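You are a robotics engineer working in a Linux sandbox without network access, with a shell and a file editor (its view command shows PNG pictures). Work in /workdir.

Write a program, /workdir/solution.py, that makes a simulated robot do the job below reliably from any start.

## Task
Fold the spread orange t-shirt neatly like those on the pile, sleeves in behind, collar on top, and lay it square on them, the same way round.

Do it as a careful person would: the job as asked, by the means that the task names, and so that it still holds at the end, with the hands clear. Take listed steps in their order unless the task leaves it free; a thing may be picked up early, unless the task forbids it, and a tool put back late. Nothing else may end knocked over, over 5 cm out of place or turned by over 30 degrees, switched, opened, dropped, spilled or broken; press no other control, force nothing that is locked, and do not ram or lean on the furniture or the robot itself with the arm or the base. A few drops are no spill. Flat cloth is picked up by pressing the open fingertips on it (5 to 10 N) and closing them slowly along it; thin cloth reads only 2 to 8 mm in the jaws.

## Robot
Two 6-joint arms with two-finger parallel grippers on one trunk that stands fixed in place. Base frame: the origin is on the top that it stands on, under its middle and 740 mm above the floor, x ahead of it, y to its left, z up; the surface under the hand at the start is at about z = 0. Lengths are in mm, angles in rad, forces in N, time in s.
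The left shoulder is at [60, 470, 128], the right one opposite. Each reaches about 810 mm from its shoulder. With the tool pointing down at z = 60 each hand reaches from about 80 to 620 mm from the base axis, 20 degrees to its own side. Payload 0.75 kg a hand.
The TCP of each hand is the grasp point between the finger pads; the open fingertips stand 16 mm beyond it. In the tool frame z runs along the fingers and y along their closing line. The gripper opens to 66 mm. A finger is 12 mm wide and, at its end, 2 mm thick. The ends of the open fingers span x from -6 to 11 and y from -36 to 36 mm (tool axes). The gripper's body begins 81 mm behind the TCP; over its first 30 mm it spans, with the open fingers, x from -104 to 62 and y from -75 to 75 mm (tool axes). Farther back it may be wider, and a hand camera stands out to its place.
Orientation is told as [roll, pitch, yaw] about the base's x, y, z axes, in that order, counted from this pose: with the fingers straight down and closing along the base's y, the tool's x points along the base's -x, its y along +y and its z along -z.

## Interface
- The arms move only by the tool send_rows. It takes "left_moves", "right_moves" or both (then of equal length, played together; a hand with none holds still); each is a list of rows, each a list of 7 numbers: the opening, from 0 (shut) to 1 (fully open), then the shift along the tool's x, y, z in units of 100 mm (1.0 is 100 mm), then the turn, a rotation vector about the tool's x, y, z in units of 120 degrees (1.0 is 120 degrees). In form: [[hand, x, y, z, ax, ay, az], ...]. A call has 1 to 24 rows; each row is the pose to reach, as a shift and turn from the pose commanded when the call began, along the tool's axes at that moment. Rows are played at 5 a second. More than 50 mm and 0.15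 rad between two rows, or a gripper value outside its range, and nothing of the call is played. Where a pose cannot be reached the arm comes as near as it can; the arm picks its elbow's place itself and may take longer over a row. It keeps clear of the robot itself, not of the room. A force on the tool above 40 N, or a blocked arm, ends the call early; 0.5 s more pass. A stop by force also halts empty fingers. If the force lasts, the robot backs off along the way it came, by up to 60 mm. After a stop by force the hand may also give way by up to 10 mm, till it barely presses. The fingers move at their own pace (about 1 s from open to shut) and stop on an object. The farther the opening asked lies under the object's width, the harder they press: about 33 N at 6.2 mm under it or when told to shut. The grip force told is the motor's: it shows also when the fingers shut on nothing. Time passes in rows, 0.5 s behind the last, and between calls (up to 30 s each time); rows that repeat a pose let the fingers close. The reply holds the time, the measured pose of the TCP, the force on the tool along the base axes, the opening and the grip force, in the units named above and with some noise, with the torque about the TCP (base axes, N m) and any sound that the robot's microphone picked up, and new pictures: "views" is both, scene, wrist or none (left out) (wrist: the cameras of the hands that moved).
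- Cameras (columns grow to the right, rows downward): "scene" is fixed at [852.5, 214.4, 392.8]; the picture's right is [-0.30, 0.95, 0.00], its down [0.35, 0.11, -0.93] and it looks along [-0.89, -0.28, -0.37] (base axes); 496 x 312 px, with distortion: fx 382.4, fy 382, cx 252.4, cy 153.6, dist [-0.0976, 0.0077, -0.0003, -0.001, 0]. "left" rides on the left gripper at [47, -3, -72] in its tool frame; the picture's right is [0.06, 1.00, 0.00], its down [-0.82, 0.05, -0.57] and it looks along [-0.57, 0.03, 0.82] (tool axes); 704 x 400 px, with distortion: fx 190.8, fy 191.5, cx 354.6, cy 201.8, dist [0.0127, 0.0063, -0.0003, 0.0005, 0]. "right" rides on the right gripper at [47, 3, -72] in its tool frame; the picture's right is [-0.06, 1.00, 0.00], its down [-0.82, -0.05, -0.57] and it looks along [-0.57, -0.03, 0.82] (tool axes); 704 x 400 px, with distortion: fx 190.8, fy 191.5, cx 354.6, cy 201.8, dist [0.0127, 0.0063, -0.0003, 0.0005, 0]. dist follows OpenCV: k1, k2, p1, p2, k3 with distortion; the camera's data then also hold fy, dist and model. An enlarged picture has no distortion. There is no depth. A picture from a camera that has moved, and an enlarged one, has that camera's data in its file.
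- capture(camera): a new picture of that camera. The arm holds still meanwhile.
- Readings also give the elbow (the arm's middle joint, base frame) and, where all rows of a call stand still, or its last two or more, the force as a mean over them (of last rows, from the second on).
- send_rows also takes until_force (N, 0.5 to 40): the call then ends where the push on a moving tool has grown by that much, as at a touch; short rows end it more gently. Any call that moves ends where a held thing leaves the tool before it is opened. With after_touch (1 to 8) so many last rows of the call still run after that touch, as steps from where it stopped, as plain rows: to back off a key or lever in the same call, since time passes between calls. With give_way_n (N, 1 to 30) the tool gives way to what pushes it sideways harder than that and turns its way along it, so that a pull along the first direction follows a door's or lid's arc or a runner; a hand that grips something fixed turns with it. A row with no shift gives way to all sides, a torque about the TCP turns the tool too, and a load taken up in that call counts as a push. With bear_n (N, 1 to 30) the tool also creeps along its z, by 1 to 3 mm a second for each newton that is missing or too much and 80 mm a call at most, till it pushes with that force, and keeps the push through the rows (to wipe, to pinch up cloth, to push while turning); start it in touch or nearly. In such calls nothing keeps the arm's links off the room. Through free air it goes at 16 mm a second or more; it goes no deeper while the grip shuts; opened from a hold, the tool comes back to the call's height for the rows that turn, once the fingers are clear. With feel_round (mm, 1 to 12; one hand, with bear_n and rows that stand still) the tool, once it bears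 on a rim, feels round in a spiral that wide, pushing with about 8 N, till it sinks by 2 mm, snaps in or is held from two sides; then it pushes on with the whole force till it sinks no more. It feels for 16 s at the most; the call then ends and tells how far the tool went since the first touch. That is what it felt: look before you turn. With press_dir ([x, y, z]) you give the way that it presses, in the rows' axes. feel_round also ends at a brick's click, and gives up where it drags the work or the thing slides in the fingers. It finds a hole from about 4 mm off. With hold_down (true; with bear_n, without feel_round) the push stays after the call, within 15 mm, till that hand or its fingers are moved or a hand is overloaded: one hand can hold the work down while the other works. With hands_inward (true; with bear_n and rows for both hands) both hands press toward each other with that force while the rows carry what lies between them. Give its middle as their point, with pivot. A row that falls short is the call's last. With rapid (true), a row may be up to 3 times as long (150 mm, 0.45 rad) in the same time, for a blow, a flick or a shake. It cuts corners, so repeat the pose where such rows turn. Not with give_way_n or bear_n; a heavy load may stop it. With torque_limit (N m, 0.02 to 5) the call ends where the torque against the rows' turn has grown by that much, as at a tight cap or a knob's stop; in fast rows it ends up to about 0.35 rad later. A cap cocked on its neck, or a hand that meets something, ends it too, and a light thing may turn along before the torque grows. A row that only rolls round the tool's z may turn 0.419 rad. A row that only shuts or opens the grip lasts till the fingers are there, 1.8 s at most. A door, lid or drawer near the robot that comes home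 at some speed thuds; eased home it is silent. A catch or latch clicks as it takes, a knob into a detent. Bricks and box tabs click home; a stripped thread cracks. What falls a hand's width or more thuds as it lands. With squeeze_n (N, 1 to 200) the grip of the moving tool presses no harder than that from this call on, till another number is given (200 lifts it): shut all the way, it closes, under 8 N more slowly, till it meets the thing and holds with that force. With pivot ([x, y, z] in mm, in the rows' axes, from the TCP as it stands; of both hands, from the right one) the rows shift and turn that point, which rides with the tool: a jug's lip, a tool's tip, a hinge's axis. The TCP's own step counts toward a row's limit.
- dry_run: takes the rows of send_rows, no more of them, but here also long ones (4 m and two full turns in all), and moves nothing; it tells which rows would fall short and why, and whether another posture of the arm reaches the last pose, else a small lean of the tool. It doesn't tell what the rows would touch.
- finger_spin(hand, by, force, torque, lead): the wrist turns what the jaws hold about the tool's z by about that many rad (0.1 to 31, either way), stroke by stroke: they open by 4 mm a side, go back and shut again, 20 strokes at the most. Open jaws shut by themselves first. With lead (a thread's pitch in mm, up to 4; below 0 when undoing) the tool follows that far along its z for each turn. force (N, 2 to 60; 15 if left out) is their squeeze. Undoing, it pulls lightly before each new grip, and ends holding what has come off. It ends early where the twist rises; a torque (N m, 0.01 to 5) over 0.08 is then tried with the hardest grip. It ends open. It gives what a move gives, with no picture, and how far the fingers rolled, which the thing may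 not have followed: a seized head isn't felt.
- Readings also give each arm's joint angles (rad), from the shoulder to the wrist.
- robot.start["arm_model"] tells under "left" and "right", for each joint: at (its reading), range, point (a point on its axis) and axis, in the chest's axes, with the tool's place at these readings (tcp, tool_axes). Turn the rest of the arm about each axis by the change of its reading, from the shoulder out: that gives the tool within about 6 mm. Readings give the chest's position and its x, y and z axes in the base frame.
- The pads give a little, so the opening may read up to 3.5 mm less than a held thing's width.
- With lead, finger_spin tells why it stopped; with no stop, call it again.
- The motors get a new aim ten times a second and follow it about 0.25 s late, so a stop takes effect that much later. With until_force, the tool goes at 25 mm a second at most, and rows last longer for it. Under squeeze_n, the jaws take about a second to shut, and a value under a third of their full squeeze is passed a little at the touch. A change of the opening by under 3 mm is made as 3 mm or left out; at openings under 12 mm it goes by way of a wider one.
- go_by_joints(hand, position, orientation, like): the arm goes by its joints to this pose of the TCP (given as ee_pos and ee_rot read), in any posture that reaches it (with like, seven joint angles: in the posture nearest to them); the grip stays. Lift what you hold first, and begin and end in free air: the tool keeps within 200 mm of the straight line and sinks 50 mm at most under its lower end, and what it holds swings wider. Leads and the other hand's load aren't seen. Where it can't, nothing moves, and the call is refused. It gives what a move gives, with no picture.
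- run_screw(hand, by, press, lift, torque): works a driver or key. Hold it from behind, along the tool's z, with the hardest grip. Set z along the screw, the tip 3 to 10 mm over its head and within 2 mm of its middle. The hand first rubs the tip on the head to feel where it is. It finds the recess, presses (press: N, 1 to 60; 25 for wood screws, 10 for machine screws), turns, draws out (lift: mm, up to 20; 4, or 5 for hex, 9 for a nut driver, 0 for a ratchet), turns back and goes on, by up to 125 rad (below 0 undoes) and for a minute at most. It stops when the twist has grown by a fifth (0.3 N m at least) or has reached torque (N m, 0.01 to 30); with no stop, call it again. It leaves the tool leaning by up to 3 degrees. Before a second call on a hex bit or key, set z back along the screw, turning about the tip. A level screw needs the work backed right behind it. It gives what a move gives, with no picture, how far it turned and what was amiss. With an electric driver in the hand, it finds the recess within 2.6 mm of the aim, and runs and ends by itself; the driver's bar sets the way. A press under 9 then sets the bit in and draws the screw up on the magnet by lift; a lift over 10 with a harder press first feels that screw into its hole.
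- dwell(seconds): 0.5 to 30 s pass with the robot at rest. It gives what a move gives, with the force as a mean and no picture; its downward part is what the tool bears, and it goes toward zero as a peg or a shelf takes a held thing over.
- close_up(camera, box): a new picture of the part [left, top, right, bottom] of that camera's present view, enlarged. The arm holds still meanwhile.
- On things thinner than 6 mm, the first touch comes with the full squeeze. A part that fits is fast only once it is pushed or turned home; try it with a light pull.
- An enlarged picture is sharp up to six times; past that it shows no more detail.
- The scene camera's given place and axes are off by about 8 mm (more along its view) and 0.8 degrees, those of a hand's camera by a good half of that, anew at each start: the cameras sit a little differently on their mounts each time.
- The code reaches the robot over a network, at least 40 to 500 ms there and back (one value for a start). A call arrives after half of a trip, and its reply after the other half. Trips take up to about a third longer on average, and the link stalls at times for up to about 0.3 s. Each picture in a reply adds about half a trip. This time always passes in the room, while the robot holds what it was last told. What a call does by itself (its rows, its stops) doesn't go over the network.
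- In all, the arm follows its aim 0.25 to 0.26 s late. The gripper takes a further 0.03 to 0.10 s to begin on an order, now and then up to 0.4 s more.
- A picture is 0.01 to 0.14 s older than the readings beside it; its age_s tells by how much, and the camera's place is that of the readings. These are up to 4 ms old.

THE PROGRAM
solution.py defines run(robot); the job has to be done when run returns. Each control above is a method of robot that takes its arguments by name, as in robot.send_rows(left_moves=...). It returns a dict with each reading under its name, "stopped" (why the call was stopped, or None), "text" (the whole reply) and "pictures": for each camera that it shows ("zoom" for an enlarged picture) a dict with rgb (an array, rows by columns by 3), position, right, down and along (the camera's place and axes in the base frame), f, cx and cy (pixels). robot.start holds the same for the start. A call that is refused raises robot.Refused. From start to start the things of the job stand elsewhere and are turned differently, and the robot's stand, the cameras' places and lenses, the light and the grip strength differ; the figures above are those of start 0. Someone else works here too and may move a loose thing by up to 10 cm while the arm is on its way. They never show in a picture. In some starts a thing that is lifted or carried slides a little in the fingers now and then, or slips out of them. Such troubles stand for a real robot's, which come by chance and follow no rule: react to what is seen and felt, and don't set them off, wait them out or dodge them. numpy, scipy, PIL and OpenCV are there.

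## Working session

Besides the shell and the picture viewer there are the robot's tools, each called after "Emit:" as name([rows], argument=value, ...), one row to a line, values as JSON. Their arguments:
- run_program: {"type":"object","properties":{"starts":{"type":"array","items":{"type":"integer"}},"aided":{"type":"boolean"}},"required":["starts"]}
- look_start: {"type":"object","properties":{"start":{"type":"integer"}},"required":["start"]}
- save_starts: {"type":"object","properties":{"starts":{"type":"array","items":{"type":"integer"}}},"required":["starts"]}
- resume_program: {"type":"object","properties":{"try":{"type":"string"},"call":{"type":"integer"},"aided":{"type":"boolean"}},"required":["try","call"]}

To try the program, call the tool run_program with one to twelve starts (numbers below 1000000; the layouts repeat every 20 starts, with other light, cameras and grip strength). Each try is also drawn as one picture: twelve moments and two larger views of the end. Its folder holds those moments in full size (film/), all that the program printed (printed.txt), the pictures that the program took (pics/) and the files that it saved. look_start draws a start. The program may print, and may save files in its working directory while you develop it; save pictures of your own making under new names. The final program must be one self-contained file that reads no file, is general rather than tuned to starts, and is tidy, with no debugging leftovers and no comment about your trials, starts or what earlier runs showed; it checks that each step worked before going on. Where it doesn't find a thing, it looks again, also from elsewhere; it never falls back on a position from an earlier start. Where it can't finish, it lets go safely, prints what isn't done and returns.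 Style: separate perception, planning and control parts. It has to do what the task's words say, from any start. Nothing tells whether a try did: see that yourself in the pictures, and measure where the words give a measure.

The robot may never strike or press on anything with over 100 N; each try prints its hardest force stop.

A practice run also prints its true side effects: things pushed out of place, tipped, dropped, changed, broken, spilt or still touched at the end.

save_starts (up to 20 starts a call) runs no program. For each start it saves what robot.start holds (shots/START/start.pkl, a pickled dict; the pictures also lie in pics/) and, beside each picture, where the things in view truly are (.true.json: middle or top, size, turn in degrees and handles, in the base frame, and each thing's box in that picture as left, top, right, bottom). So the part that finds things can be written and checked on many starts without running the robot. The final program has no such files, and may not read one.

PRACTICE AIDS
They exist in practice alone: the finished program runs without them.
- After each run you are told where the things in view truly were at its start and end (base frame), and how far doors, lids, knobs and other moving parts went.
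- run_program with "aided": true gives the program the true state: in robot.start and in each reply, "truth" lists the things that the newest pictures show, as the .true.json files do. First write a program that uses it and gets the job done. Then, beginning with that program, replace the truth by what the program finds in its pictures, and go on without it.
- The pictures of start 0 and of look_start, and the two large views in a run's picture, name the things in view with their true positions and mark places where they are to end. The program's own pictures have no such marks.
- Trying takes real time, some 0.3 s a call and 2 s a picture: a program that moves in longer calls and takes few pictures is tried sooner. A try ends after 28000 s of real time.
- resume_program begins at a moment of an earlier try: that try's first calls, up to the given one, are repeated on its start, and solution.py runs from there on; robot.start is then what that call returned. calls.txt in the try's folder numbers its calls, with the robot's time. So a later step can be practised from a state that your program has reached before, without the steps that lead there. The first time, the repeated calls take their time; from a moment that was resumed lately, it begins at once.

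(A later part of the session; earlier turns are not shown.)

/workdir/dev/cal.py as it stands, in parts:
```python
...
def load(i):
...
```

```bash
cd /workdir && sed -n 330,660p dev/main.py
```

```text
    outline = shape.outline() - shape.middle
    radius = int(np.linalg.norm(outline, axis=1).max() / cell) + 8
    rows, columns = np.indices(seen.shape)
    places = MAP_CORNER + cell * np.dstack([columns, rows])
    allowed = np.linalg.norm(places - near.world(shape.middle), axis=2) < 140 if near else 1
    angles = near.angle + np.arange(-0.6, 0.61, 0.1) if near else np.arange(-np.pi, np.pi, 0.1)
    best = (None, -np.inf)
    for angle in angles:
        inside = np.zeros((2 * radius + 1,) * 2, np.float32)
        cv2.fillPoly(inside, [np.rint(Frame((0, 0), angle).world(outline) / cell + radius).astype(np.int32)], 1)
        border = cv2.dilate(inside, cv2.getStructuringElement(cv2.MORPH_ELLIPSE, (13, 13))) - inside
        pattern = (inside / inside.sum() - border / border.sum()) / 2
        score = cv2.filter2D(seen, -1, pattern, borderType=cv2.BORDER_CONSTANT) * allowed
        if score.max() > best[1]:
            best = (Frame.placing(shape.middle, places.reshape(-1, 2)[score.argmax()], angle), score.max())
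    return best


def calibrate(views, arms, frame):
    """Fit the arms' errors and the spread shirt's outline to many views of it.

    Returns the shape, its frame and the share of each view's nearby edges that agree.
    """
    def apply(x):
        for arm, errors in zip(arms, x[:24].reshape(2, 12)):
            arm.errors = Arm.USUAL_ERRORS + errors * Arm.ERROR_SPREAD
        half = HALF_SHIRT * (1 + 0.04 * x[27:29])
        half[1:-1] += 2 * x[29:].reshape(-1, 2)
        return spread_shape(half), Frame(frame.origin + 40 * x[24:26], frame.angle + 0.15 * x[26])

    found = robust_fit(lambda x: edge_misses(views, *apply(x)), 25 + HALF_SHIRT.size, (35, 15, 6, 2))
    shape, frame = apply(found)
    misses = [np.abs(edge_misses([view], shape, frame)) for view in views]
    return shape, frame, np.array([(np.sum(m < 3) + 1) / (np.sum(m < 40) + 5) for m in misses])


def spread_shape(half):
    return Shape(half, (), 2 * half[-2, 1], np.ptp(half[:, 0]), 2.5)


def measure(views, shape, frame, give):
    """Fit a garment's place, letting its width, length and height give by about so much."""
    centre = frame.world(shape.middle)

    def apply(x):
        width, length, height = np.array(shape[2:]) + x[3:] * give
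        sized = shape._replace(width=width, length=length, height=height)
        return sized, Frame.placing(sized.middle, centre + 30 * x[:2], frame.angle + 0.15 * x[2])

    fitted = apply(robust_fit(lambda x: edge_misses(views, *apply(x)), 6, (25, 10)))
    return Garment(*fitted, contour_of(views, *fitted))


def measure_either_way(views, shape, frame, give):
    """Like measure, but the outline also decides at which end the collar lies."""
    centre = frame.world(shape.middle)
    fits = [measure(views, shape, Frame.placing(shape.middle, centre, frame.angle + turn), give)
            for turn in (0, np.pi)]
    return min(fits, key=lambda fit: np.minimum(edge_misses(views, fit.shape, fit.frame) ** 2, 100).sum())


def contour_of(views, shape, frame, cell=2.0):
    """The border, in the frame, of the patch of cloth that lies there."""
    maps = np.array([view.map_at(shape.height / 2, cell) for view in views])
    cloth = ((maps.max(axis=0) > 0) & (maps.min(axis=0) >= 0)).astype(np.uint8)
    expected = fill(frame.world(shape.outline()), cell)
    cloth |= expected & (maps.min(axis=0) >= 0)
    cloth = cv2.morphologyEx(cloth, cv2.MORPH_OPEN, np.ones((3, 3), np.uint8))
    patches = cv2.connectedComponents(cloth, connectivity=4)[1]
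    overlap = np.bincount(patches[(expected & cloth) > 0], minlength=1)
    if not overlap.any():
        raise Trouble("no cloth is seen where it should lie")
    border = cv2.findContours((patches == overlap.argmax()).astype(np.uint8),
                              cv2.RETR_EXTERNAL, cv2.CHAIN_APPROX_NONE)[0][0]
    return frame.local(MAP_CORNER + cell * border[:, 0])


def fill(polygon, cell):
    """A map that is 1 inside the polygon."""
    inside = np.zeros(np.ceil(MAP_SIZE[::-1] / cell).astype(int), np.uint8)
    return cv2.fillPoly(inside, [np.rint((polygon - MAP_CORNER) / cell).astype(np.int32)], 1)


def still_there(views, garments, cell=4.0):
    """Whether close views show cloth just inside the garments' borders and table just outside."""
    def band(region):
        depth = cell * cv2.distanceTransform(region, cv2.DIST_L2, 3)
        return (depth > 15) & (depth < 32)

    inside = np.max([fill(garment.border, cell) for garment in garments], axis=0)
    votes = []
    for view in views:
        place, seen, hidden = view.camera()[0], view.map_at(0, cell), inside.copy()
        for garment in garments:
            enlarged = place[2] / max(place[2] - 2 * garment.shape.height, 20)
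            hidden |= fill(place[:2] + (garment.border - place[:2]) * enlarged, cell)
        votes += [*seen[band(inside)], *-seen[band(1 - hidden)]]
    return votes.count(-1) <= 15 + 0.15 * np.count_nonzero(votes)


# ======================================================================== planning

# Where the shirt has to lie for both hands to reach its sides, and then its two ends.
ACROSS_AT, ACROSS = np.array([320.0, 60.0]), -np.pi / 2
LENGTHWISE_AT, LENGTHWISE = np.array([328.0, 4.0]), np.pi

HOVER = 70.0         # height from which the fingers come down
PILE_GAP = 62.0      # room for a finger between the packet and the pile
ROUNDING = 10.0      # how far a pile's top stands above its rounded outline
OVERLAP = 14.0       # how far past the hem the collar is carried, as it springs back
DRAW_SLACK = 18.0    # how far a pinched side gives before the packet follows
DRAW_SKEW = 9.0      # how far drawing shifts the packet's upper half on the lower

# A pinch: its opening, its force on the table, and the least gap that shows it has the cloth.
Pinch = namedtuple("Pinch", "opening force least_gap")
SIDE_PINCH, SHOULDER_PINCH, PACKET_PINCH = Pinch(43, 5, 0.9), Pinch(54, 8, 1.5), Pinch(53, 8, 4.6)

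# A fold: its pinch, the tools' least pitch, their lean at its start and end, the height of
# the arc against its half width, the height at its end, and how far the hands pull apart.
Fold = namedtuple("Fold", "pinch pitch leans arch height spread")
SIDE_FOLD = Fold(SIDE_PINCH, 0.0, (0.0, 0.95), 0.7, 22, 0)
HALF_FOLD = Fold(SHOULDER_PINCH, 0.5, (-0.1, 0.7), 0.6, 28, 3)

# A slide: the fingers' opening and force, and how near its goal the cloth has to get.
Slide = namedtuple("Slide", "opening force within within_angle")
SPREAD_SLIDE, STRIP_SLIDE, PACKET_SLIDE = Slide(66, 3, 25, 0.13), Slide(53, 4, 20, 0.08), Slide(66, 6, 20, 0.12)


class Carry(namedtuple("Carry", "touch shut path leave")):
    """One hand's poses: coming down open, having shut, carrying the cloth, and leaving it."""

    def poses(self):
        return [self.touch.shifted(HOVER * UP), self.touch.shifted(-15 * UP), *self.path, *self.leave]


def least_tilt(arm, plan, start=0.0):
    """The smallest tilt with which the arm reaches every pose that plan(tilt) lists."""
    for tilt in np.arange(start, 0.95, 0.05):
        if all(arm.reaches(pose) for pose in plan(tilt)):
            return tilt
    raise Trouble("the cloth is out of the arms' reach")


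def view_pose(arm, target, yaw, distance, pitch, lean=(0.0, 0.0)):
    """A pose from which the hand camera sees a point of the table above its fingers."""
    outward = (target - arm.shoulder[:2]) / np.linalg.norm(target - arm.shoulder[:2])

    def plan(tilt):
        axes = tool_axes(yaw, pitch, lean + tilt * outward)
        return [Pose(at_height(target) + axes @ [0.14 * distance - 47, 0, 88 - distance], axes)]
    return plan(least_tilt(arm, plan))[0]


def overview(arms, target, turn=0.0):
    """Poses from which both hands look at a place from opposite sides."""
    return {hand: view_pose(arms[hand], target + [0, 70 * side], (turn - 1.5) * side, 430, 0.3)
            for hand, side in SIDE.items()}


def survey_poses(arms, centre):
    """Views of the spread shirt from postures that differ in every joint."""
    stations = [((-120, 160), 0.9, 260, 0.1, 0.0), ((0, 150), 0.0, 400, 0.1, 0.0),
                ((-60, 110), 1.5, 330, 0.3, 0.45), ((170, 140), 2.1, 260, 0.1, 0.0),
                ((-80, 120), 1.5, 280, 0.35, -0.45), ((0, 50), 1.5, 430, 0.3, 0.0)]
    return [{hand: view_pose(arms[hand], centre + [x, y * side], -yaw * side, distance, pitch, (lean, 0))
             for hand, side in SIDE.items()} for (x, y), yaw, distance, pitch, lean in stations]


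def pile_poses(arms, hand, target):
    """Two views of the pile by the hand that reaches it, the other hand out of the way."""
    rest = {other: Pose(np.array([300.0, 250.0 * side, 200.0]), tool_axes(-side))
            for other, side in SIDE.items() if other != hand}
    side = SIDE[hand]
    return [{hand: view_pose(arms[hand], target + [15, 0], 0.0, 480, 0.15), **rest},
            {hand: view_pose(arms[hand], target - [0, 10 * side], -1.5 * side, 420, -0.15, (0.1, 0))}]


def across_place(shirt, pile):
    """Where to lay the shirt across the table so that its hem keeps off the pile."""
    clear = pile.centre[1] + (pile.shape.width + shirt.shape.length) / 2 + 25
    return ACROSS_AT + [0, np.clip(clear - ACROSS_AT[1], 0, 90)]


def spread_contacts(shape):
    """Where to press on the spread shirt, best first: far apart, they turn it without rucks."""
    size = np.array([shape.length, shape.width])
    return [{"left": size * [0.12, 0.21], "right": size * [share, -0.39]}
            for share in (0.7, 0.66, 0.62, 0.55, 0.45, 0.3)]


def strip_contacts(shape):
    size = np.array([shape.length, shape.width])
    return [{"left": size * [0.22, -0.27], "right": size * [share, 0.27]} for share in (0.78, 0.68)]


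def plan_slide(arms, garment, choices, centre, angle):
    """Fingertip paths for the first choice of contacts in reach, and the frame they lead to."""
    turn = np.clip(wrap(angle - garment.frame.angle), -1.8, 1.8)
    for contacts in choices:
        with suppress(Trouble):
            return (slide_paths(arms, garment, contacts, centre - garment.centre, turn),
                    Frame.placing(garment.shape.middle, centre, garment.frame.angle + turn))
    raise Trouble("the shirt lies out of the arms' reach")


def slide_paths(arms, garment, contacts, shift, turn):
    """The fingertips keep the cloth taut between them, and go a little too far as they trail."""
    between = np.mean(list(contacts.values()), axis=0)
    shift = shift * (1 + 10 / (np.linalg.norm(shift) + 10))

    def pose(hand, share, pitch):
        frame = Frame.placing(garment.shape.middle, garment.centre + share * shift,
                              garment.frame.angle + share * turn)
        taut = contacts[hand] + 0.03 * min(1, 6 * share) * (contacts[hand] - between)
        return Pose(at_height(frame.world(taut)), tool_axes((share - 0.5) * turn - SIDE[hand] * np.pi / 4, pitch))

    count = max(4, *(pose(hand, 0, 0).rows_to(pose(hand, 1, 0), 26) for hand in contacts))

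    def path(hand, pitch):
        return [pose(hand, share, pitch) for share in np.linspace(0, 1, count + 1)]

    pitch = max(least_tilt(arms[hand], lambda p: [q.shifted(z * UP) for q in path(hand, p) for z in (-15, HOVER)])
                for hand in contacts)
    return {hand: path(hand, pitch) for hand in contacts}


def plan_fold(arms, grips, out, fold):
    """Turn a flap over against the direction `out`. grips: hand -> (point held, its travel)."""
    def carry(hand, first_pitch, last_pitch):
        point, travel = grips[hand]
        apart = np.array([-out[1], out[0]]) * np.sign(out[0]) * SIDE[hand]
        # Much pitch would stretch the wrist at the top of the arc; less lean also avoids the trunk.
        middle_pitch = min((first_pitch + last_pitch) / 2, 0.55)
        leans = fold.leans[0], fold.leans[1] - max(0, last_pitch - 0.6)

        def pose(share):
            xy = point - out * travel * (1 - np.cos(np.pi * share)) / 2 + apart * fold.spread * min(1, 4 * share)
            z = fold.arch * travel / 2 * np.sin(np.pi * share) + fold.height * share
            pitch = np.interp(share, [0, 0.55, 1], [first_pitch, middle_pitch, last_pitch])
            lean = np.interp(share, [0, 0.85], leans)
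            return Pose(at_height(xy, z), tool_axes(heading(-apart), pitch, out * lean))

        # The opened fingers stroke on, which lays the flap's end flat.
        stroked = pose(1).shifted(at_height(-30 * out))
        return Carry(pose(0).shifted(at_height(out * fold.pinch.opening / 2)), pose(0),
                     [pose(share) for share in np.linspace(0, 1, 16)[1:]],
                     [pose(1).toward(stroked, 0.5), stroked, stroked.shifted(25 * UP), stroked.shifted(60 * UP)])

    first = max(least_tilt(arms[hand], lambda p: carry(hand, p, p).poses()[:3], fold.pitch) for hand in grips)
    last = max(least_tilt(arms[hand], lambda p: carry(hand, first, p).poses()[8:], fold.pitch) for hand in grips)
    return {hand: carry(hand, first, last) for hand in grips}


def side_grips(shirt, side, width):
    """Grips on what still lies open of a side: the sleeve's end and the hem's corner."""
    upper = shirt.contour[shirt.contour[:, 0] < shirt.shape.middle[0]]
    sleeve_u, sleeve_v = upper[np.argmax(side * upper[:, 1])] * [1, side]
    hem_u = shirt.shape.top + shirt.shape.length - 35
    held = {"left": (sleeve_u + 8, sleeve_v - 48, 11), "right": (hem_u, shirt.side_at(hem_u, side) - 33, 1)}
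    return {hand: (shirt.frame.world((u, side * v)), 2 * (v - ease) - width)
            for hand, (u, v, ease) in held.items() if 2 * (v - ease) - width > 20}


def plan_half_fold(arms, strip, pile):
    """Both hands take the shoulders by their edge and lay them over the hem."""
    depth = 48
    u = strip.shape.top + depth
    travel = strip.shape.length + OVERLAP - 2 * depth
    grips = {hand: (strip.frame.world((u, -side * (strip.side_at(u + 20, -side) - 22))), travel)
             for hand, side in SIDE.items()}
    return plan_fold(arms, grips, -strip.frame.u - open_side(pile) * DRAW_SKEW / travel, HALF_FOLD)


def open_side(pile):
    """The direction from the pile to its long side that faces the middle of the table."""
    return pile.frame.v * np.sign(pile.frame.v @ (LENGTHWISE_AT - pile.centre))


def plan_draw(arms, hand, packet, pile):
    """Pinch the packet's side, draw it over the pile with the far side trailing, and lay it down.

    It is lifted so high that its corners clear the pile, yet not so steeply that it opens.
    """
    back, reach = open_side(pile), PACKET_PINCH.opening / 2
    inset = packet.shape.width / 2 - 30
    start = packet.centre - inset * packet.frame.v * np.sign(packet.frame.v @ back)
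    end = pile.centre - (inset + DRAW_SLACK) * back
    way = (start - end) @ back
    top = pile.shape.height + ROUNDING
    ground = top if (start - pile.centre) @ back < pile.shape.width / 2 else 0.0
    high, low = top + min(78, 20 + 0.4 * way), top + 14
    lifted, over = start - min(35, way / 3) * back, end + min(55, way / 3) * back
    yaw, askew = heading(back) + SIDE[hand] * np.pi / 2, wrap(packet.frame.angle - pile.frame.angle)

    def carry(pitch):
        def pose(xy, z, lean, turn=0.0):
            return Pose(at_height(xy, z), tool_axes(yaw + turn, pitch, lean * back))

        # Leant, the outer finger comes down lower than the inner one and gets under all layers.
        touch = pose(start - back * reach * np.cos(0.3), ground + reach * np.sin(0.3) - 4, 0.3, askew)
        stages = [pose(start, ground, 0.45, askew), pose(start, (ground + high) / 2, 0.3, askew / 2),
                  pose(lifted, high, 0.15), pose(over, high, 0.15),
                  pose((over + end) / 2, (high + low) / 2, 0.3), pose(end, low, 0.7)]
        path = [a.toward(b, (k + 1) / count)
                for a, b, count in zip(stages, stages[1:], (3, 3, 8, 5, 5)) for k in range(count)]
        leave = [path[-1].shifted(at_height(-away * back, up)) for away, up in ((15, 5), (32, 12), (50, 25), (60, 60))]
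        return Carry(touch, stages[0], path, leave)

    return {hand: carry(least_tilt(arms[hand], lambda p: carry(p).poses()))}


# ========================================================================= control

class Hands:
    """Moves the fingertips to true poses, allowing for the arms' errors and friction."""

    FRICTION_LAG = np.array([0.001, 0.011, 0.010, 0.005, 0.005, 0.0035])

    def __init__(self, robot):
        self.robot, self.reply = robot, robot.start
        chest = np.array(robot.start["chest position"])
        self.arms = {hand: Arm(robot.start["arm_model"][hand], chest) for hand in SIDE}
        self.command = {hand: self.reading(hand) for hand in SIDE}
        self.joints = {hand: self.arms[hand].inverse(self.command[hand]) for hand in SIDE}
        self.lag = {hand: np.zeros(6) for hand in SIDE}
        self.opening = {hand: self.gap(hand) for hand in SIDE}
        self.has_pressed = dict.fromkeys(SIDE, False)

    def reading(self, hand):
        axes = Rotation.from_euler("xyz", self.reply[hand + "_ee_rot"]).as_matrix() @ FINGERS_DOWN
        return Pose(self.reply[hand + "_ee_pos"] + TCP_TO_TIP * axes[:, 2], axes)
```

```bash
cd /workdir && sed -n 660,980p dev/main.py; cat dev/hook.py; cat dev/build.sh
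```

```text
        return Pose(self.reply[hand + "_ee_pos"] + TCP_TO_TIP * axes[:, 2], axes)

    def gap(self, hand):
        return self.reply[hand + "_finger_gap"]

    def holds(self, hand):
        return self.gap(hand) > 0.9

    def pose(self, hand):
        """The true pose that the hand was last sent to."""
        return self.arms[hand].forward(self.joints[hand] + self.arms[hand].errors[:6])

    def _command_for(self, hand, pose):
        arm = self.arms[hand]
        joints = arm.inverse(pose) - arm.errors[:6]
        self.lag[hand] = np.clip(self.lag[hand] + (joints - self.joints[hand]) / 2,
                                 -self.FRICTION_LAG, self.FRICTION_LAG)
        self.joints[hand] = joints
        return arm.forward(joints + self.lag[hand])

    def follow(self, paths, openings=repeat(None), press=None, pictures=False):
        """Go through equally long lists of poses, with an opening for each step if given."""
        rows, last = [], self.command
        for opening, *poses in zip(openings, *paths.values()):
            step = {hand: self._command_for(hand, pose) for hand, pose in zip(paths, poses)}
            if opening is not None:
                self.opening.update(dict.fromkeys(paths, opening))
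            count = max(last[hand].rows_to(step[hand], 47) for hand in paths)
            rows += [{hand: (last[hand].toward(step[hand], (i + 1) / count), self.opening[hand]) for hand in paths}
                     for i in range(count)]
            last = step
        for first in range(0, len(rows), 24):
            options = {"views": "wrist"} if pictures and first + 24 >= len(rows) else {}
            if press:
                down = np.mean([-self.command[hand].axes[2] for hand in paths], axis=0)
                options.update(bear_n=press, press_dir=down.tolist())
            self._send(rows[first:first + 24], options)
        for hand in paths:
            if not press:
                self._track_command(hand)
            self.has_pressed[hand] = bool(press)

    def _send(self, rows, options):
        for hand in rows[0]:
            begin = self.command[hand]
            options[hand + "_moves"] = [
                np.r_[np.clip(opening / FULL_OPENING, 0, 1),
                      (begin.axes.T @ (pose.tip - TCP_TO_TIP * pose.axes[:, 2] - begin.tip) + TCP_TO_TIP * UP) / 100,
                      turn_between(begin.axes, pose.axes) / np.radians(120)].tolist()
                for pose, opening in (row[hand] for row in rows)]
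        self.reply = self.robot.send_rows(**options)
        cut_short = self.reply["stopped"] or "out of reach" in self.reply["text"]
        for hand, (pose, _) in rows[-1].items():
            self.command[hand] = self.reading(hand) if cut_short else pose
            if cut_short:
                self.joints[hand] = self.arms[hand].inverse(self.command[hand])
        if cut_short:
            raise CutShort(f"a move was cut short ({self.reply['stopped'] or 'out of reach'})")

    def _track_command(self, hand):
        """Rows count from the robot's own command, which drifts, and sinks when it presses."""
        seen, meant = self.reading(hand), self.arms[hand].forward(self.joints[hand])
        trust = np.array([0.25, 0.25, 1.0 if self.has_pressed[hand] else 0.25])
        tip, axes = self.command[hand]
        self.command[hand] = Pose(tip + trust * (seen.tip - meant.tip),
                                  axes @ turn_by(0.25 * turn_between(meant.axes, seen.axes)))

    def move(self, goals, opening=None, step=38, pictures=False):
        starts = {hand: self.pose(hand) for hand in goals}
        count = max(starts[hand].rows_to(goals[hand], step) for hand in goals)
        shares = [(k + 1) / count for k in range(count)] + [1] * pictures
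        self.follow({hand: [starts[hand].toward(goals[hand], s) for s in shares] for hand in goals},
                    repeat(opening), pictures=pictures)

    def look(self, goals, opening=3.0):
        self.move(goals, opening, pictures=True)
        return [View(self.arms[hand], self.reading(hand), self.reply["pictures"][hand], self.gap(hand) < 10)
                for hand in goals]

    def press_down(self, poses, surface):
        """Bring the fingertips down onto cloth that is so thick when pressed."""
        self.move({hand: pose.shifted(surface * UP) for hand, pose in poses.items()}, step=18)

    def rise(self, which, by=60.0):
        self.move({hand: self.pose(hand).shifted(by * UP) for hand in which})

    def let_go(self):
        """Open the hands that are low over the table and lift them clear."""
        low = [hand for hand in SIDE if self.pose(hand).tip[2] < 160]
        if low:
            self.follow({hand: [self.pose(hand)] * 4 for hand in low}, repeat(45))
            self.rise(low, 70)


class Job:
    """The steps of the job, each of them checked by a new look."""

    def __init__(self, robot):
        self.hands = Hands(robot)
        self.arms = self.hands.arms
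        self.shirt = self.pile = None

    @property
    def pile_hand(self):
        return "left" if self.pile.centre[1] > 0 else "right"

    def on_cloth(self, pose):
        """The pose raised by the shirt's thickness under a fingertip."""
        return pose.shifted(min(0.3 * self.shirt.shape.height, 5.0) * UP)

    # ---- looking

    def survey(self):
        """Find the spread shirt and use it to calibrate the arms and their cameras."""
        guess = spread_shape(HALF_SHIRT)
        for target in ([350, 60], [330, 150], [330, -60]):
            views = self.hands.look(overview(self.arms, np.array(target, float)))
            frame, score = search(views, guess)
            if score < 0.3:
                continue
            for poses in survey_poses(self.arms, frame.world(guess.middle)):
                views += self.hands.look(poses)
            frame, _ = search(views, guess)
            shape, frame, agreement = calibrate(views, list(self.arms.values()), frame)
            if np.sort(agreement)[1] > 0.6:
                self.shirt = Garment(shape, frame, contour_of(views, shape, frame))
                return
        raise Trouble("the spread shirt was not found")

    def find_pile(self):
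        half, _, width, length, _ = self.shirt.shape
        guess = Shape(half, (-1, 1), 0.55 * width, length / 2, 35.0)
        views = []
        for x, y in ((430, 320), (250, 250), (450, 430)):
            views += self.hands.look({hand: view_pose(self.arms[hand], (x, y * side), 0.0, 450, 0.2)
                                      for hand, side in SIDE.items()})
            frame, score = search(views, guess, other=self.shirt)
            if score > 0.6:
                self.pile = Garment(guess, frame, guess.outline())
                self.pile = measure_either_way(views + self.close_views(self.pile.centre), guess, frame, (20, 5, 5))
                return
        raise Trouble("the pile was not found")

    def close_views(self, target):
        return [self.hands.look(poses)[0] for poses in pile_poses(self.arms, self.pile_hand, target)]

    def look_at_pile(self):
        for _ in attempts("the pile was lost from sight"):
            views, before = self.close_views(self.pile.centre), self.pile
            frame, score = search(views, before.shape, before.frame, self.shirt)
            self.pile = measure(views, before.shape, frame, (0, 0, 0))
            if score > 0.6 and np.linalg.norm(self.pile.centre - before.centre) < 25:
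                return

    def look_at_shirt(self, *expected):
        """Measure the shirt anew, as that pair of shape and frame which fits it best."""
        expected = expected or [self.shirt[:2]]
        shape, frame = expected[0]
        for attempt in attempts("the shirt was lost from sight"):
            aim = frame.world(shape.middle)
            if shape.is_packet:
                views = self.close_views(aim - [20 * attempt, 0])
            else:
                views = self.hands.look(overview(self.arms, aim, 0.15 * attempt))
            shape, frame, score = max(((shape, *search(views, shape, frame, self.pile)) for shape, frame in expected),
                                      key=lambda found: found[2])
            if score > 0.3 and np.linalg.norm(frame.world(shape.middle) - aim) < 50:
                give = (15, 15, 3 * shape.is_packet) if shape.folded else (0, 0, 0)
                self.shirt = measure(views, shape, frame, give)
                return

    def check_outline(self, failure):
        if self.shirt.misfit() > 45:
            raise Trouble(failure)

    # ---- handling

    def come_down(self, poses, opening):
        """Set the open fingertips on the shirt, unless something has been moved meanwhile."""
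        above = {hand: pose.shifted(HOVER * UP) for hand, pose in poses.items()}
        before = self.shirt, self.pile
        if not still_there(self.hands.look(above, opening), before):
            self.look_at_shirt()
            self.look_at_pile()
            if not all(now.lies_at(was.centre, was.frame.angle, 8, 0.05)
                       for now, was in zip((self.shirt, self.pile), before)):
                return False
            self.hands.move(above, opening)
        self.hands.move({hand: self.on_cloth(pose) for hand, pose in poses.items()}, step=18)
        return True

    def slide(self, choices, centre, angle, slide):
        """Slide the shirt over the table until it lies at this place and angle."""
        tries = attempts("the shirt does not slide into place")
        while not self.shirt.lies_at(centre, angle, slide.within, slide.within_angle):
            next(tries)
            paths, frame = plan_slide(self.arms, self.shirt, choices, centre, angle)
            if self.come_down({hand: path[0] for hand, path in paths.items()}, slide.opening):
                self.hands.follow({hand: [self.on_cloth(pose) for pose in path[:1] * 3 + path]
                                   for hand, path in paths.items()}, press=slide.force)
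                self.hands.rise(paths)
                self.shirt = self.shirt._replace(frame=frame)
            self.look_at_shirt()

    def pinch(self, carries, pinch):
        """Press on the cloth and shut the fingers along it; tell whether every hand has it."""
        if not self.come_down({hand: carry.touch for hand, carry in carries.items()}, pinch.opening):
            return False
        shares = np.r_[np.zeros(5), np.linspace(0, 1, 7), 1]
        self.hands.follow({hand: [self.on_cloth(carry.touch.toward(carry.shut, share)) for share in shares]
                           for hand, carry in carries.items()}, pinch.opening * (1 - shares), press=pinch.force)
        if all(self.hands.gap(hand) > pinch.least_gap for hand in carries):
            return True
        self.hands.let_go()
        return False

    def carry(self, carries, pinch):
        """Pick the cloth up, carry it along its path and leave it there, if it stays in the hands."""
        if not self.pinch(carries, pinch):
            return
        paths = {hand: carry.path for hand, carry in carries.items()}
        try:
            self.hands.follow({hand: path[:5] for hand, path in paths.items()})
            if not all(self.hands.holds(hand) for hand in paths):
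                raise CutShort("the cloth slipped")
            self.hands.follow({hand: path[5:] for hand, path in paths.items()})
        except CutShort:
            if not self.put_down(paths):
                return
        self.hands.follow({hand: carry.path[-1:] * 3 + carry.leave for hand, carry in carries.items()}, repeat(32))

    def put_down(self, paths):
        """After a stop, take what is still held to the nearer end of its path; tell if that is the goal."""
        holding = [hand for hand in paths if self.hands.holds(hand)]
        hand, path = next(iter(paths.items()))
        reached = int(np.argmin([np.linalg.norm(pose.tip - self.hands.pose(hand).tip) for pose in path]))
        onward = reached > 0.6 * len(path) and 0 < len(holding) < len(paths)
        if holding:
            self.hands.follow({hand: path[reached::1 if onward else -1] for hand, path in paths.items()})
        if not onward:
            self.hands.let_go()
        return onward

    # ---- steps

    def turn_across(self):
        self.slide(spread_contacts(self.shirt.shape), across_place(self.shirt, self.pile), ACROSS, SPREAD_SLIDE)
        self.check_outline("the shirt no longer lies flat")

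    def fold_side(self, side):
        width, spread = self.pile.shape.width, self.shirt.shape
        for _ in attempts("a side does not stay folded in"):
            self.turn_across()
            grips = side_grips(self.shirt, side, width)
            if grips:
                self.carry(plan_fold(self.arms, grips, side * self.shirt.frame.v, SIDE_FOLD), SIDE_FOLD.pinch)
            self.look_at_shirt((spread.side_in(side, width), self.shirt.frame), (spread, self.shirt.frame))
            if side in self.shirt.shape.folded and not side_grips(self.shirt, side, width):
                break
        self.check_outline("a side is folded askew")

    def fold_near_side(self):
        self.fold_side(-1)

    def fold_far_side(self):
        self.fold_side(1)

    def turn_lengthwise(self):
        self.slide(strip_contacts(self.shirt.shape), LENGTHWISE_AT, LENGTHWISE, STRIP_SLIDE)
        self.check_outline("the sides have come open")

    def fold_in_half(self):
        for _ in attempts("the shirt does not stay folded in half"):
            self.turn_lengthwise()
            strip, frame, _ = self.shirt
            self.carry(plan_half_fold(self.arms, self.shirt, self.pile), HALF_FOLD.pinch)
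            turned = Frame(frame.world((strip.top + strip.length, 0)), frame.angle + np.pi)
            self.look_at_shirt((strip.halved(), turned), (strip, frame))
            if self.shirt.shape.is_packet:
                break
        self.check_outline("the halves lie askew")

    def bring_alongside(self):
        apart = (self.pile.shape.width + self.shirt.shape.width) / 2 + PILE_GAP
        self.slide([{self.pile_hand: self.shirt.shape.middle}], self.pile.centre + apart * open_side(self.pile),
                   self.pile.frame.angle, PACKET_SLIDE)

    def lay_on_pile(self):
        packet = self.shirt.shape
        stacked = packet._replace(height=packet.height + self.pile.shape.height)
        tries = attempts("the folded shirt does not get onto the pile", 5)
        while (short := (self.shirt.centre - self.pile.centre) @ open_side(self.pile)) > 22:
            next(tries)
            if short > packet.width - 30:
                self.look_at_pile()
                self.bring_alongside()
            self.carry(plan_draw(self.arms, self.pile_hand, self.shirt, self.pile), PACKET_PINCH)
            self.look_at_shirt((stacked, self.pile.frame), (packet, self.shirt.frame))
        if not self.shirt.lies_at(self.pile.centre, self.pile.frame.angle, 25, 0.17):
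            raise Trouble("the folded shirt does not lie square on the pile")
        self.check_outline("the folded shirt has come open on the pile")


STEPS = ["survey", "find_pile", "turn_across", "fold_near_side", "fold_far_side", "turn_lengthwise", "fold_in_half",
         "bring_alongside", "lay_on_pile"]


def run(robot):
    job = Job(robot)
    try:
        for step in STEPS:
            getattr(job, step)()
    except (Trouble, robot.Refused) as trouble:
        job.hands.let_go()
        print(f"Not done: {trouble}.")


# ---------------------------------------------------------------- development hook
import pickle, time, traceback
_LAY = [[608.0, 232.0], [574.0, 309.0], [594.0, 286.0], [577.0, 278.0], [605.0, 296.0], [577.0, 314.0], [623.0, 219.0], [542.0, 348.0], [611.0, 294.0], [539.0, 306.0], [581.0, 251.0], [572.0, 276.0], [605.0, 271.0], [551.0, 292.0], [615.0, 300.0], [564.0, 347.0], [584.0, 272.0], [609.0, 259.0], [609.0, 306.0], [578.0, 331.0]]
_LOG = []; _TR = {}; _DUMP = []; _SC = {}
def _p(*a): _LOG.append(' '.join(str(np.round(x, 1).tolist()) if isinstance(x, (np.ndarray, float, np.floating)) else str(x) for x in a))
def _note(r):
    for t in r.get('truth') or []:
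        if t['name'] == 'orange t-shirt': _TR['shirt'] = t
        elif 'folded' in t['name'] and t['centre'][2] > 20: _TR['pile'] = t
def _desc(g): return f"c {np.round(g.centre,1)} neck {np.round(g.frame.origin,1)} a {np.degrees(wrap(g.frame.angle)):.1f} WLH {np.round(g.shape[2:],1)} misfit {g.misfit():.1f} ext {np.round(g.contour.min(0))} {np.round(g.contour.max(0))}"
def _truth():
    t = _TR.get('shirt', {})
    _p('   TRUTH', {k: np.round(v).astype(int).tolist() for k, v in t.items() if k in ('corners', 'own_corners', 'neck', 'top_z')}, 'pile', _TR.get('pile', {}).get('centre'), _TR.get('pile', {}).get('yaw'))
def _wrapm(cls, name, after):
    f = getattr(cls, name)
    def g(self, *a, **k):
        try: return f(self, *a, **k)
        finally: after(self, *a, **k)
    setattr(cls, name, g)
def _sent(H, rows, o):
    r = H.reply; _note(r)
    for h in rows[0]:
        m = H.arms[h].forward(H.joints[h]); s = H.reading(h)
        _p(f"  {r['t']:.1f}", h[0], len(rows), 'P' if 'bear_n' in o else '-', H.pose(h).tip, 'err', s.tip - m.tip, 'F', r[h + '_force'], 'gap', r[h + '_finger_gap'], r['stopped'] or '')
    for l in r['text'].split('\n'):
        if not l.startswith(('t:', 'left_', 'right_', 'chest', 'left joints', 'right joints', 'truth')): _p('   >>', l[:300])
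    if CFG.get('film') and min(H.pose(h).tip[2] for h in rows[0]) < 150:
        _zoom(H.robot, np.mean([H.pose(h).tip[:2] for h in rows[0]], 0) + CFG.get('off', 0), CFG['film'])
        t = _TR['shirt']; c = np.array(t['centre']); _p('   REL neck', np.array(t['neck']) - c, 'hem', np.array(t['own_corners'])[:2] - c, 'c', c, t['top_z'])
        if CFG.get('wrist'): H.robot.capture(camera=CFG['wrist'])
_wrapm(Hands, '_send', _sent)
def _wrapf(name, show):
    f = globals()[name]
    def g(*a, **k):
        t = time.process_time(); r = f(*a, **k); _p(name, show(r), 'cpu', time.process_time() - t); return r
    globals()[name] = g
_wrapf('search', lambda r: f"{np.round(r[0].origin)} {r[0].angle:.2f} score {r[1]:.2f}")
_wrapf('measure', _desc)
_wrapf('still_there', str)
_wrapf('calibrate', lambda r: f"{np.round(r[0].half).astype(int).tolist()} {np.round(r[1].origin,1)} {np.degrees(r[1].angle):.1f} agree {np.round(r[2],2).tolist()}")
def _zoom(robot, c, r=200):
    p = _SC; R = np.array([p['right'], p['down'], p['along']]); q = (np.array([[c[0] + x, c[1] + y, z] for x in (-r, r) for y in (-r, r) for z in (0, 70)]) - p['position']) @ R.T
    uv = q[:, :2] / q[:, 2:] * p['f'] + [p['cx'], p['cy']]; a = np.clip(uv.min(0), 0, [470, 290]); b = np.clip(uv.max(0), a + 20, [495, 311])
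    _note(robot.close_up(camera='scene', box=[int(a[0]), int(a[1]), int(b[0]), int(b[1])]))
def _state(job): return dict(err={h: a.errors.tolist() for h, a in job.arms.items()}, **{k: g and (g.shape.half.tolist(), *g.shape[1:2], *map(float, g.shape[2:]), g.frame.origin.tolist(), float(g.frame.angle)) for k, g in (('shirt', job.shirt), ('pile', job.pile))})
def run(robot):
    try:
        if 'STATE' in CFG: robot.start.setdefault('arm_model', CFG['AM'])
        _note(robot.start)
        _SC.update(robot.start.get('pictures', {}).get('scene') or robot.capture(camera='scene')['pictures']['scene'])
        if 'STATE' not in CFG: pickle.dump({**{k: v for k, v in robot.start.items() if k != 'pictures'}, 'pictures': {c: {k: v for k, v in p.items() if k != 'rgb'} for c, p in robot.start['pictures'].items()}}, open('start.pkl', 'wb'))
        job = Job(robot)
        if 'STATE' in CFG:
            s = CFG['STATE']
            for h in SIDE: job.arms[h].errors = np.array(s['err'][h])
            for k in ('shirt', 'pile'):
                sh = Shape(np.array(s[k][0]), *s[k][1:5]); setattr(job, k, Garment(sh, Frame(*s[k][5:]), sh.outline()))
            job.look_at_shirt()
        if 'VAR' in CFG:
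            CFG['SET'] = min(CFG['VAR'], key=lambda v: np.linalg.norm(v[0] - _SC['position']))[1]
        for name, kw in CFG.get('SET', {}).items():
            _p('SET', name, kw); o = globals()[name]
            globals()[name] = {**o, **kw} if isinstance(o, dict) else o._replace(**kw) if hasattr(o, '_replace') else kw
        if 'pre' in CFG: CFG['pre'](job)
        for step in STEPS[CFG.get('first', 0):CFG.get('last')]:
            _p('==', step); getattr(job, step)()
            if CFG.get('zoom', 1) and step not in STEPS[:3]: _zoom(robot, (job.pile if step == STEPS[-1] else job.shirt).centre, 200 if job.shirt.shape.length > 300 else 125)
            _truth(); _DUMP.append((step, job.hands.reply['t'], _state(job), dict(_TR)))
    except Exception:
        _p(traceback.format_exc()); print(traceback.format_exc()[-200:])
    finally:
        open('log.txt', 'w').write('\n'.join(_LOG) + '\n'); pickle.dump(_DUMP, open('dump.pkl', 'wb'))
(cat dev/main.py dev/hook.py; echo "CFG=dict($1)") > solution.py; python3 -c "import ast;ast.parse(open('solution.py').read())"
```

```bash
cd /workdir && cat dev/skew.py; python3 dev/skew.py 032 | cut -c1-220; cat dev/sum.py; cat dev/top.py; ls runs | tail -3; ls runs/032_start5
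```

```text
import sys,glob,pickle,numpy as np
for d in sorted(glob.glob('/workdir/runs/'+sys.argv[1]+'*'),key=lambda d:int(d.split('start')[1])):
    o=[d.split('start')[1].rjust(4)]
    for step,t,st,tr in pickle.load(open(d+'/dump.pkl','rb')):
        if step in('survey','find_pile','turn_across','fold_near_side','fold_far_side','turn_lengthwise'): continue
        s=tr['shirt']; c=np.array(s['centre'])[:2]; n=np.array(s['neck'])[:2]-c; h=np.array(s['own_corners'])[:2,:2]-c; C=np.array(s['corners'])[:,:2]-c
        q=lambda a,b:C[np.argmax(C@[a,b])]
        r=q(1,1)-q(1,-1); a=np.arctan2(-r[0],r[1]); I=lambda v:' '.join(str(int(round(x))) for x in np.ravel(v))
        o.append(f"neck {I(n)} hem {I(h[:,0].mean())} y {I(h[:,1])} near {I([q(-1,-1)[1],q(-1,1)[1]])} far {I([q(1,-1)[1],q(1,1)[1]])} a{np.degrees(a):.0f} z{s['top_z']:.0f}".ljust(63))
    print('|'.join(o))
   5|neck -102 -1 hem -100 y -27 30 near -95 85 far -88 91 a-1 z44  |neck -104 -5 hem -100 y -30 25 near -98 80 far -85 94 a1 z40   
   8|neck -108 4 hem -96 y -30 13 near -98 95 far -87 92 a1 z36     |neck -108 3 hem -96 y -30 13 near -98 95 far -85 93 a2 z33     |neck -103 -10 hem -98 y -36 24 near -97 87 far -82 96 a1 z76   
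   9|neck -101 3 hem -102 y -38 27 near -103 84 far -94 93 a1 z36   |neck -102 1 hem -102 y -43 24 near -106 82 far -92 96 a3 z35   |neck -103 -4 hem -104 y -55 30 near -91 87 far -87 98 a1 z79   
  10|neck -112 -3 hem -99 y -30 34 near -98 91 far -88 90 a-0 z36   |neck -112 -3 hem -100 y -30 33 near -98 90 far -87 90 a-0 z34  |neck -109 -10 hem -98 y -34 37 near -85 94 far -85 94 a-1 z77  
  11|neck -105 6 hem -95 y -27 13 near -94 93 far -85 92 a2 z36     |neck -106 1 hem -96 y -31 9 near -98 89 far -82 95 a4 z32      |neck -103 -5 hem -99 y -32 30 near -92 86 far -87 91 a-0 z79   
  12|neck -107 3 hem -100 y -29 16 near -93 79 far -87 91 a-0 z38   |neck -106 -2 hem -98 y -32 13 near -96 86 far -83 95 a2 z35    |neck -103 -9 hem -100 y -41 27 near -92 87 far -80 98 a1 z81   
  13|neck -108 2 hem -97 y -37 34 near -100 89 far -88 96 a-1 z38   |neck -107 -2 hem -97 y -39 30 near -101 84 far -86 99 a1 z38   
  14|neck -103 -8 hem -105 y -29 35 near -98 85 far -83 96 a0 z38   |neck -103 -9 hem -104 y -28 34 near -97 83 far -83 95 a0 z37   |neck -103 -14 hem -105 y -35 34 near -97 85 far -79 98 a-1 z80 
  15|neck -110 1 hem -96 y -24 15 near -91 83 far -84 93 a2 z37     |neck -109 0 hem -95 y -24 15 near -91 82 far -81 96 a3 z34     |neck -106 -13 hem -94 y -35 12 near -98 79 far -74 103 a3 z78  
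  16|neck -108 0 hem -96 y -32 14 near -98 85 far -85 93 a2 z38     |neck -109 2 hem -96 y -28 17 near -95 87 far -86 92 a1 z36     |neck -104 -13 hem -95 y -33 18 near -97 82 far -83 94 a0 z74   
  19|neck -107 -6 hem -98 y -34 22 near -100 86 far -81 96 a2 z39   |neck -106 -7 hem -98 y -32 21 near -96 81 far -82 95 a2 z33    
  40|neck -108 0 hem -99 y -41 34 near -100 89 far -86 91 a2 z37    |neck -108 -3 hem -99 y -42 32 near -100 88 far -84 94 a3 z37   |neck -111 -12 hem -100 y -47 39 near -100 92 far -89 95 a0 z74 
import sys,glob,re,pickle,numpy as np
for d in sorted(glob.glob('/workdir/runs/'+sys.argv[1]+'*'),key=lambda d:int(d.split('start')[1])):
    L=open(d+'/log.txt').read(); out=[d.split('start')[1].rjust(4)]
    for part in L.split('== ')[1:]:
        name=part.split()[0]
        if name in('survey',): continue
        m=re.findall(r'measure c (\[.*?\]).* a (\S+) WLH \[(.*?)\] misfit (\S+)',part); tz=re.findall(r"top_z': (\d+)",part)
        gaps=re.findall(r' 1[0-9] P .*gap (\d\.\d) ',part)
        if name=='find_pile': m=m[:1]
        s=''.join(w[0] for w in name.split('_'))+':'
        if m:
            W=np.round([float(x) for x in m[-1][2].split()]).astype(int)
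            s+={'turn_across':'','fold_near_side':f'{W[0]}','fold_far_side':f'{W[0]}','turn_lengthwise':''}.get(name,'x'.join(map(str,W)))+f' m{float(m[-1][3]):.0f}'+('*'*(len(m)-1))
        if tz and name!='find_pile': s+=f' z{tz[-1]}'
        if gaps: s+=' g'+','.join(gaps)
        if 'False' in part: s+=' MOVED'
        out.append(s)
    if 'Traceback' in L: out.append(L.strip().split('\n')[-1][-60:])
    print('|'.join(out))
from off import *
# top.py run [index from the end] starts...
ims=[]; k=int(sys.argv[2])
for s in sys.argv[3:] or sorted([d.split('start')[1] for d in glob.glob('/workdir/runs/'+sys.argv[1]+'_*')],key=int):
    R=Run(f'{sys.argv[1]}_start{s}'); f=[f for f in R.files if 'right' in f][k]; v=R.view(f); g=R.garment(-1,'pile')
    ims.append(ortho(v,g.centre,62,150,1.55,g,False))
tile(ims,4)
032_start5
032_start8
032_start9
calls.txt
dump.pkl
film
film.png
log.txt
pics
printed.txt
solution.py
start.pkl
```

```bash
cd /workdir && python3 - <<'E'
import pickle
d=pickle.load(open('runs/032_start8/dump.pkl','rb'))
print(d[-1][0], d[-1][3])
import json,glob
for f in glob.glob('shots/8/pics/*scene*.true.json')+glob.glob('shots/8/*scene*.true.json'):
    print(open(f).read()[:2500])
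E
```

```text
lay_on_pile {'shirt': {'name': 'orange t-shirt', 'centre': [432.0, -301.0, 55.0], 'corners': [[526.0, -205.0, 48.0], [329.0, -214.0, 61.0], [338.0, -398.0, 63.0], [530.0, -383.0, 51.0]], 'top_z': 76.0, 'own_corners': [[335.0, -337.0, 48.0], [333.0, -277.0, 52.0], [410.0, -330.0, 60.0], [426.0, -301.0, 47.0]], 'lies_open': 0.27, 'neck': [329.0, -311.0, 46.0]}, 'pile': {'name': 'folded orange t-shirt', 'centre': [437.0, -297.0, 31.0], 'size': [189.0, 229.0, 21.0], 'yaw': 91.0, 'tilt': 0, 'foot_top_z': [21.0, 42.0]}}
{"time_s": 0.0, "things": [{"name": "orange t-shirt", "centre": [385.0, 120.0, 2.0], "corners": [[611.0, 294.0, 2.0], [262.0, 368.0, 3.0], [278.0, -136.0, 3.0], [622.0, -39.0, 2.0]], "top_z": 8.0, "own_corners": [[611.0, 294.0, 2.0], [622.0, -39.0, 2.0], [278.0, -136.0, 3.0], [262.0, 368.0, 3.0]], "lies_open": 1.0, "neck": [182.0, 113.0, 2.0], "box": [121, 211, 410, 320]}, {"name": "folded orange t-shirt", "centre": [437.0, -297.0, 31.0], "size": [189.0, 229.0, 21.0], "yaw": 91.0, "tilt": 0, "foot_top_z": [21.0, 42.0], "box": [-7, 227, 75, 300]}, {"name": "folded orange t-shirt", "centre": [439.0, -300.0, 10.0], "size": [189.0, 229.0, 21.0], "yaw": 89.0, "tilt": 0, "foot_top_z": [-2.0, 22.0], "box": [-6, 242, 73, 314]}]}
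```

```bash
cd /workdir && for s in 8 10 14 15; do echo "-- $s"; grep -E "^(==|measure)" runs/032_start$s/log.txt | awk '/==/{n=$2; next} n~/find_pile|lengthwise|half|along|lay/{print n, $0}' | sed 's/measure//; s/cpu.*//' | cut -c1-170; done; ls runs/032_start8/pics | tail -12
```

```text
-- 8
find_pile  c [ 444.7 -303.5] neck [ 536.5 -302. ] a -179.0 WLH [177.6 215.4  33.7] misfit 11.9 ext [-13. -97.] [212.  95.] 
find_pile  c [ 434.3 -303.7] neck [ 342.6 -306. ] a 1.4 WLH [179.1 215.4  32.6] misfit 10.5 ext [-18. -95.] [207.  97.] 
turn_lengthwise  c [333.5  -4.8] neck [539.6  -2.8] a -179.5 WLH [177.4 444.2   8.5] misfit 5.9 ext [-17. -91.] [432.  94.] 
fold_in_half  c [217.8  -4.3] neck [123.4  -7.6] a 2.0 WLH [190.1 220.7  16.2] misfit 7.9 ext [-17. -98.] [206. 103.] 
bring_alongside  c [432.4 -47. ] neck [336.4 -51.1] a 2.5 WLH [194.  224.2   4.6] misfit 7.2 ext [ -18. -100.] [209. 104.] 
lay_on_pile  c [ 433.7 -303.9] neck [ 341.9 -306. ] a 1.3 WLH [179.1 215.4  32.6] misfit 9.4 ext [-19. -95.] [208.  94.] 
lay_on_pile  c [ 428.8 -307.2] neck [ 331.8 -315.1] a 4.7 WLH [190.5 226.5  47. ] misfit 10.1 ext [ -26. -103.] [221. 106.] 
-- 10
find_pile  c [ 438.4 -298.4] neck [ 348.1 -300.6] a 1.4 WLH [176.9 212.4  35.7] misfit 9.1 ext [-17. -94.] [208.  97.] 
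find_pile  c [ 448.8 -298.3] neck [ 539.6 -297.7] a -179.6 WLH [175.  213.1  36.5] misfit 12.5 ext [-17. -96.] [209.  95.] 
turn_lengthwise  c [333.8  -5.3] neck [539.8  -5.2] a -180.0 WLH [174.6 443.6   8.5] misfit 9.0 ext [-18. -91.] [432.  97.] 
fold_in_half  c [216.4  -6. ] neck [124.3 -10.2] a 2.6 WLH [185.3 216.   20.4] misfit 10.3 ext [-18. -95.] [205. 102.] 
bring_alongside  c [431.  -47.7] neck [338.  -52.2] a 2.7 WLH [183.2 217.9  21.4] misfit 8.1 ext [-16. -94.] [204.  98.] 
lay_on_pile  c [ 437.5 -297.9] neck [ 347.2 -301.1] a 2.0 WLH [176.9 212.4  35.7] misfit 10.0 ext [-16. -94.] [208.  94.] 
lay_on_pile  c [ 429.9 -294.2] neck [ 338.5 -300.2] a 3.8 WLH [189.4 214.9  55.9] misfit 19.7 ext [ -20. -104.] [220. 106.] 
-- 14
find_pile  c [ 445.9 -298.3] neck [ 537.4 -296.4] a -178.8 WLH [175.3 213.7  40.1] misfit 14.0 ext [-15. -96.] [212.  95.] 
find_pile  c [ 437.6 -298.6] neck [ 343.3 -301.2] a 1.5 WLH [180.8 219.4  29.3] misfit 9.5 ext [-19. -96.] [211.  97.] 
turn_lengthwise  c [332.3   1.8] neck [539.1  10.5] a -177.6 WLH [183.5 444.7   8.5] misfit 6.3 ext [-19. -96.] [435.  96.] 
fold_in_half  c [215.2  -7.7] neck [124.5 -12.8] a 3.2 WLH [185.1 212.4  19.1] misfit 8.2 ext [-14. -94.] [204.  99.] 
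bring_alongside  c [430.7 -43.6] neck [339.4 -48. ] a 2.7 WLH [185.4 213.5  18.5] misfit 9.1 ext [-14. -94.] [207.  99.] 
lay_on_pile  c [ 437.  -298.9] neck [ 342.6 -301.2] a 1.4 WLH [180.8 219.4  29.3] misfit 9.8 ext [-18. -96.] [212.  95.] 
lay_on_pile  c [ 435.3 -290.6] neck [ 344.6 -299.7] a 5.7 WLH [193.3 213.1  55.3] misfit 20.2 ext [ -21. -107.] [219. 107.] 
-- 15
find_pile  c [ 441.4 -291.3] neck [ 350.  -295.4] a 2.6 WLH [179.8 213.8  32.6] misfit 11.6 ext [-20. -94.] [209.  97.] 
find_pile  c [ 451.7 -290.9] neck [ 544.5 -287.2] a -177.7 WLH [178.8 216.9  32.9] misfit 13.1 ext [-15. -96.] [215.  95.] 
turn_lengthwise  c [332.2  -6.1] neck [538.1  -1.8] a -178.8 WLH [174.4 442.9   8.5] misfit 4.3 ext [-17. -90.] [431.  89.] 
fold_in_half  c [213.2  -3.2] neck [121.1  -7.4] a 2.6 WLH [182.9 215.3  18.2] misfit 9.6 ext [-19. -94.] [204.  96.] 
bring_alongside  c [433.1 -37.8] neck [338.3 -43.5] a 3.4 WLH [186.6 221.    9.9] misfit 13.8 ext [-17. -95.] [208.  96.] 
lay_on_pile  c [ 440.4 -291.1] neck [ 349.1 -295.5] a 2.7 WLH [179.8 213.8  32.6] misfit 11.7 ext [-20. -94.] [209.  95.] 
lay_on_pile  c [ 433.1 -294.4] neck [ 340.2 -307.1] a 7.8 WLH [184.3 218.5  60.6] misfit 14.3 ext [ -27. -102.] [217. 100.] 
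080_right.json
080_right.png
081_right.json
081_right.png
089_left.json
089_left.png
089_right.json
089_right.png
090_right.json
090_right.png
091_zoom.json
091_zoom.png
```

```bash
cd /workdir && cat dev/off.py
```

```text
import sys,pickle,json,glob,os,re; sys.path.insert(0,'/workdir/dev')
import main; from main import *
np.set_printoptions(precision=1,suppress=True,linewidth=200)
S0=pickle.load(open('/workdir/shots/0/start.pkl','rb'))
def pic(f):
    p=json.load(open(f[:-4]+'.json')); p['rgb']=cv2.imread(f)[:,:,::-1].copy()
    for k in('position','right','down','along'): p[k]=np.array(p[k])
    return p
def AX(p):
    u,_,v=np.linalg.svd(np.array([p[k] for k in('right','down','along')]).T); return u@v
class Run:
    def __init__(s,d):
        s.d=d='/workdir/runs/'+d; n=int(d.split('start')[1])
        s.dump=pickle.load(open(d+'/dump.pkl','rb'))
        st=pickle.load(open(d+'/start.pkl' if os.path.exists(d+'/start.pkl') else f'/workdir/shots/{n}/start.pkl','rb'))
        s.arms={h:Arm(st['arm_model'][h],np.array(st['chest position'])) for h in SIDE}; s.mount={}
        for h in SIDE:
            if s.dump: s.arms[h].errors=np.array(s.dump[0][2]['err'][h])
            A=Rotation.from_euler('xyz',st[h+'_ee_rot']).as_matrix()@FINGERS_DOWN; t=st[h+'_ee_pos']+16*A[:,2]; p=st['pictures'][h]
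            s.mount[h]=(A.T@(p['position']-t),A.T@AX(p))
        s.files=sorted(f for f in glob.glob(d+'/pics/*.png') if re.search('(left|right).png',f))
    def view(s,f,shut=True):
        if not f.startswith('/'): f=s.d+'/pics/'+f+'.png'
        h='left' if 'left' in f else 'right'; p=pic(f); A=AX(p)@s.mount[h][1].T
        v=View(s.arms[h],Pose(p['position']-A@s.mount[h][0],A),p,shut); v.rgb=p['rgb']; v.name=f[14:-4].replace('/pics',''); return v
    def garment(s,i,k):
        g=s.dump[i][2][k]; sh=Shape(np.array(g[0]),*g[1:5]); return Garment(sh,Frame(*g[5:]),sh.outline())
def proj(v,P):
    place,axes=v.camera(); q=(np.asarray(P,float)-place)@axes; t=q[...,:2]/np.maximum(q[...,2:],1); return t*v._stretch(t)*v.focus+v.centre
def ortho(v,c,z,r=150,k=1.5,g=None,edges=True):
    a=np.arange(-r,r,1/k); Y,X=np.meshgrid(c[1]-a,c[0]-a)
    im=cv2.remap(v.rgb,proj(v,np.dstack([X,Y,X*0+z])).astype(np.float32),None,cv2.INTER_CUBIC)[:,:,::-1].copy()
    px=lambda P:np.rint((r+np.array(c)-P)[:,::-1]*k).astype(np.int32)
    if g is not None: cv2.polylines(im,[px(g.frame.world(g.shape.outline()))],True,(255,0,0),1)
    if edges:
        for p in px(v.edges_at(z)[0]): cv2.circle(im,tuple(map(int,p)),1,(0,0,0),-1)
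    cv2.putText(im,v.name,(3,12),0,.4,(0,0,160),1)
    return im
def tile(ims,cols,out='/tmp/a.png'):
    while len(ims)%cols: ims.append(ims[0]*0)
    cv2.imwrite(out,np.vstack([np.hstack(ims[k:k+cols]) for k in range(0,len(ims),cols)]))
def kind(v,box=(0,0,704,240),k=0.9):
    im=v.rgb[:,:,::-1].copy(); im[v.kind>0]=im[v.kind>0]*.75+[0,0,63]; im[v.kind<0]=im[v.kind<0]*.75+[63,0,0]
    im=cv2.resize(im[box[1]:box[3],box[0]:box[2]],None,fx=k,fy=k,interpolation=cv2.INTER_NEAREST)
    t=v.edge_rays[:len(v.edge_rays)//2,:2]
    for p in (t*v._stretch(t)*v.focus+v.centre-box[:2]+.5)*k: cv2.circle(im,tuple(map(int,p)),1,(0,255,0),-1)
    return im
```

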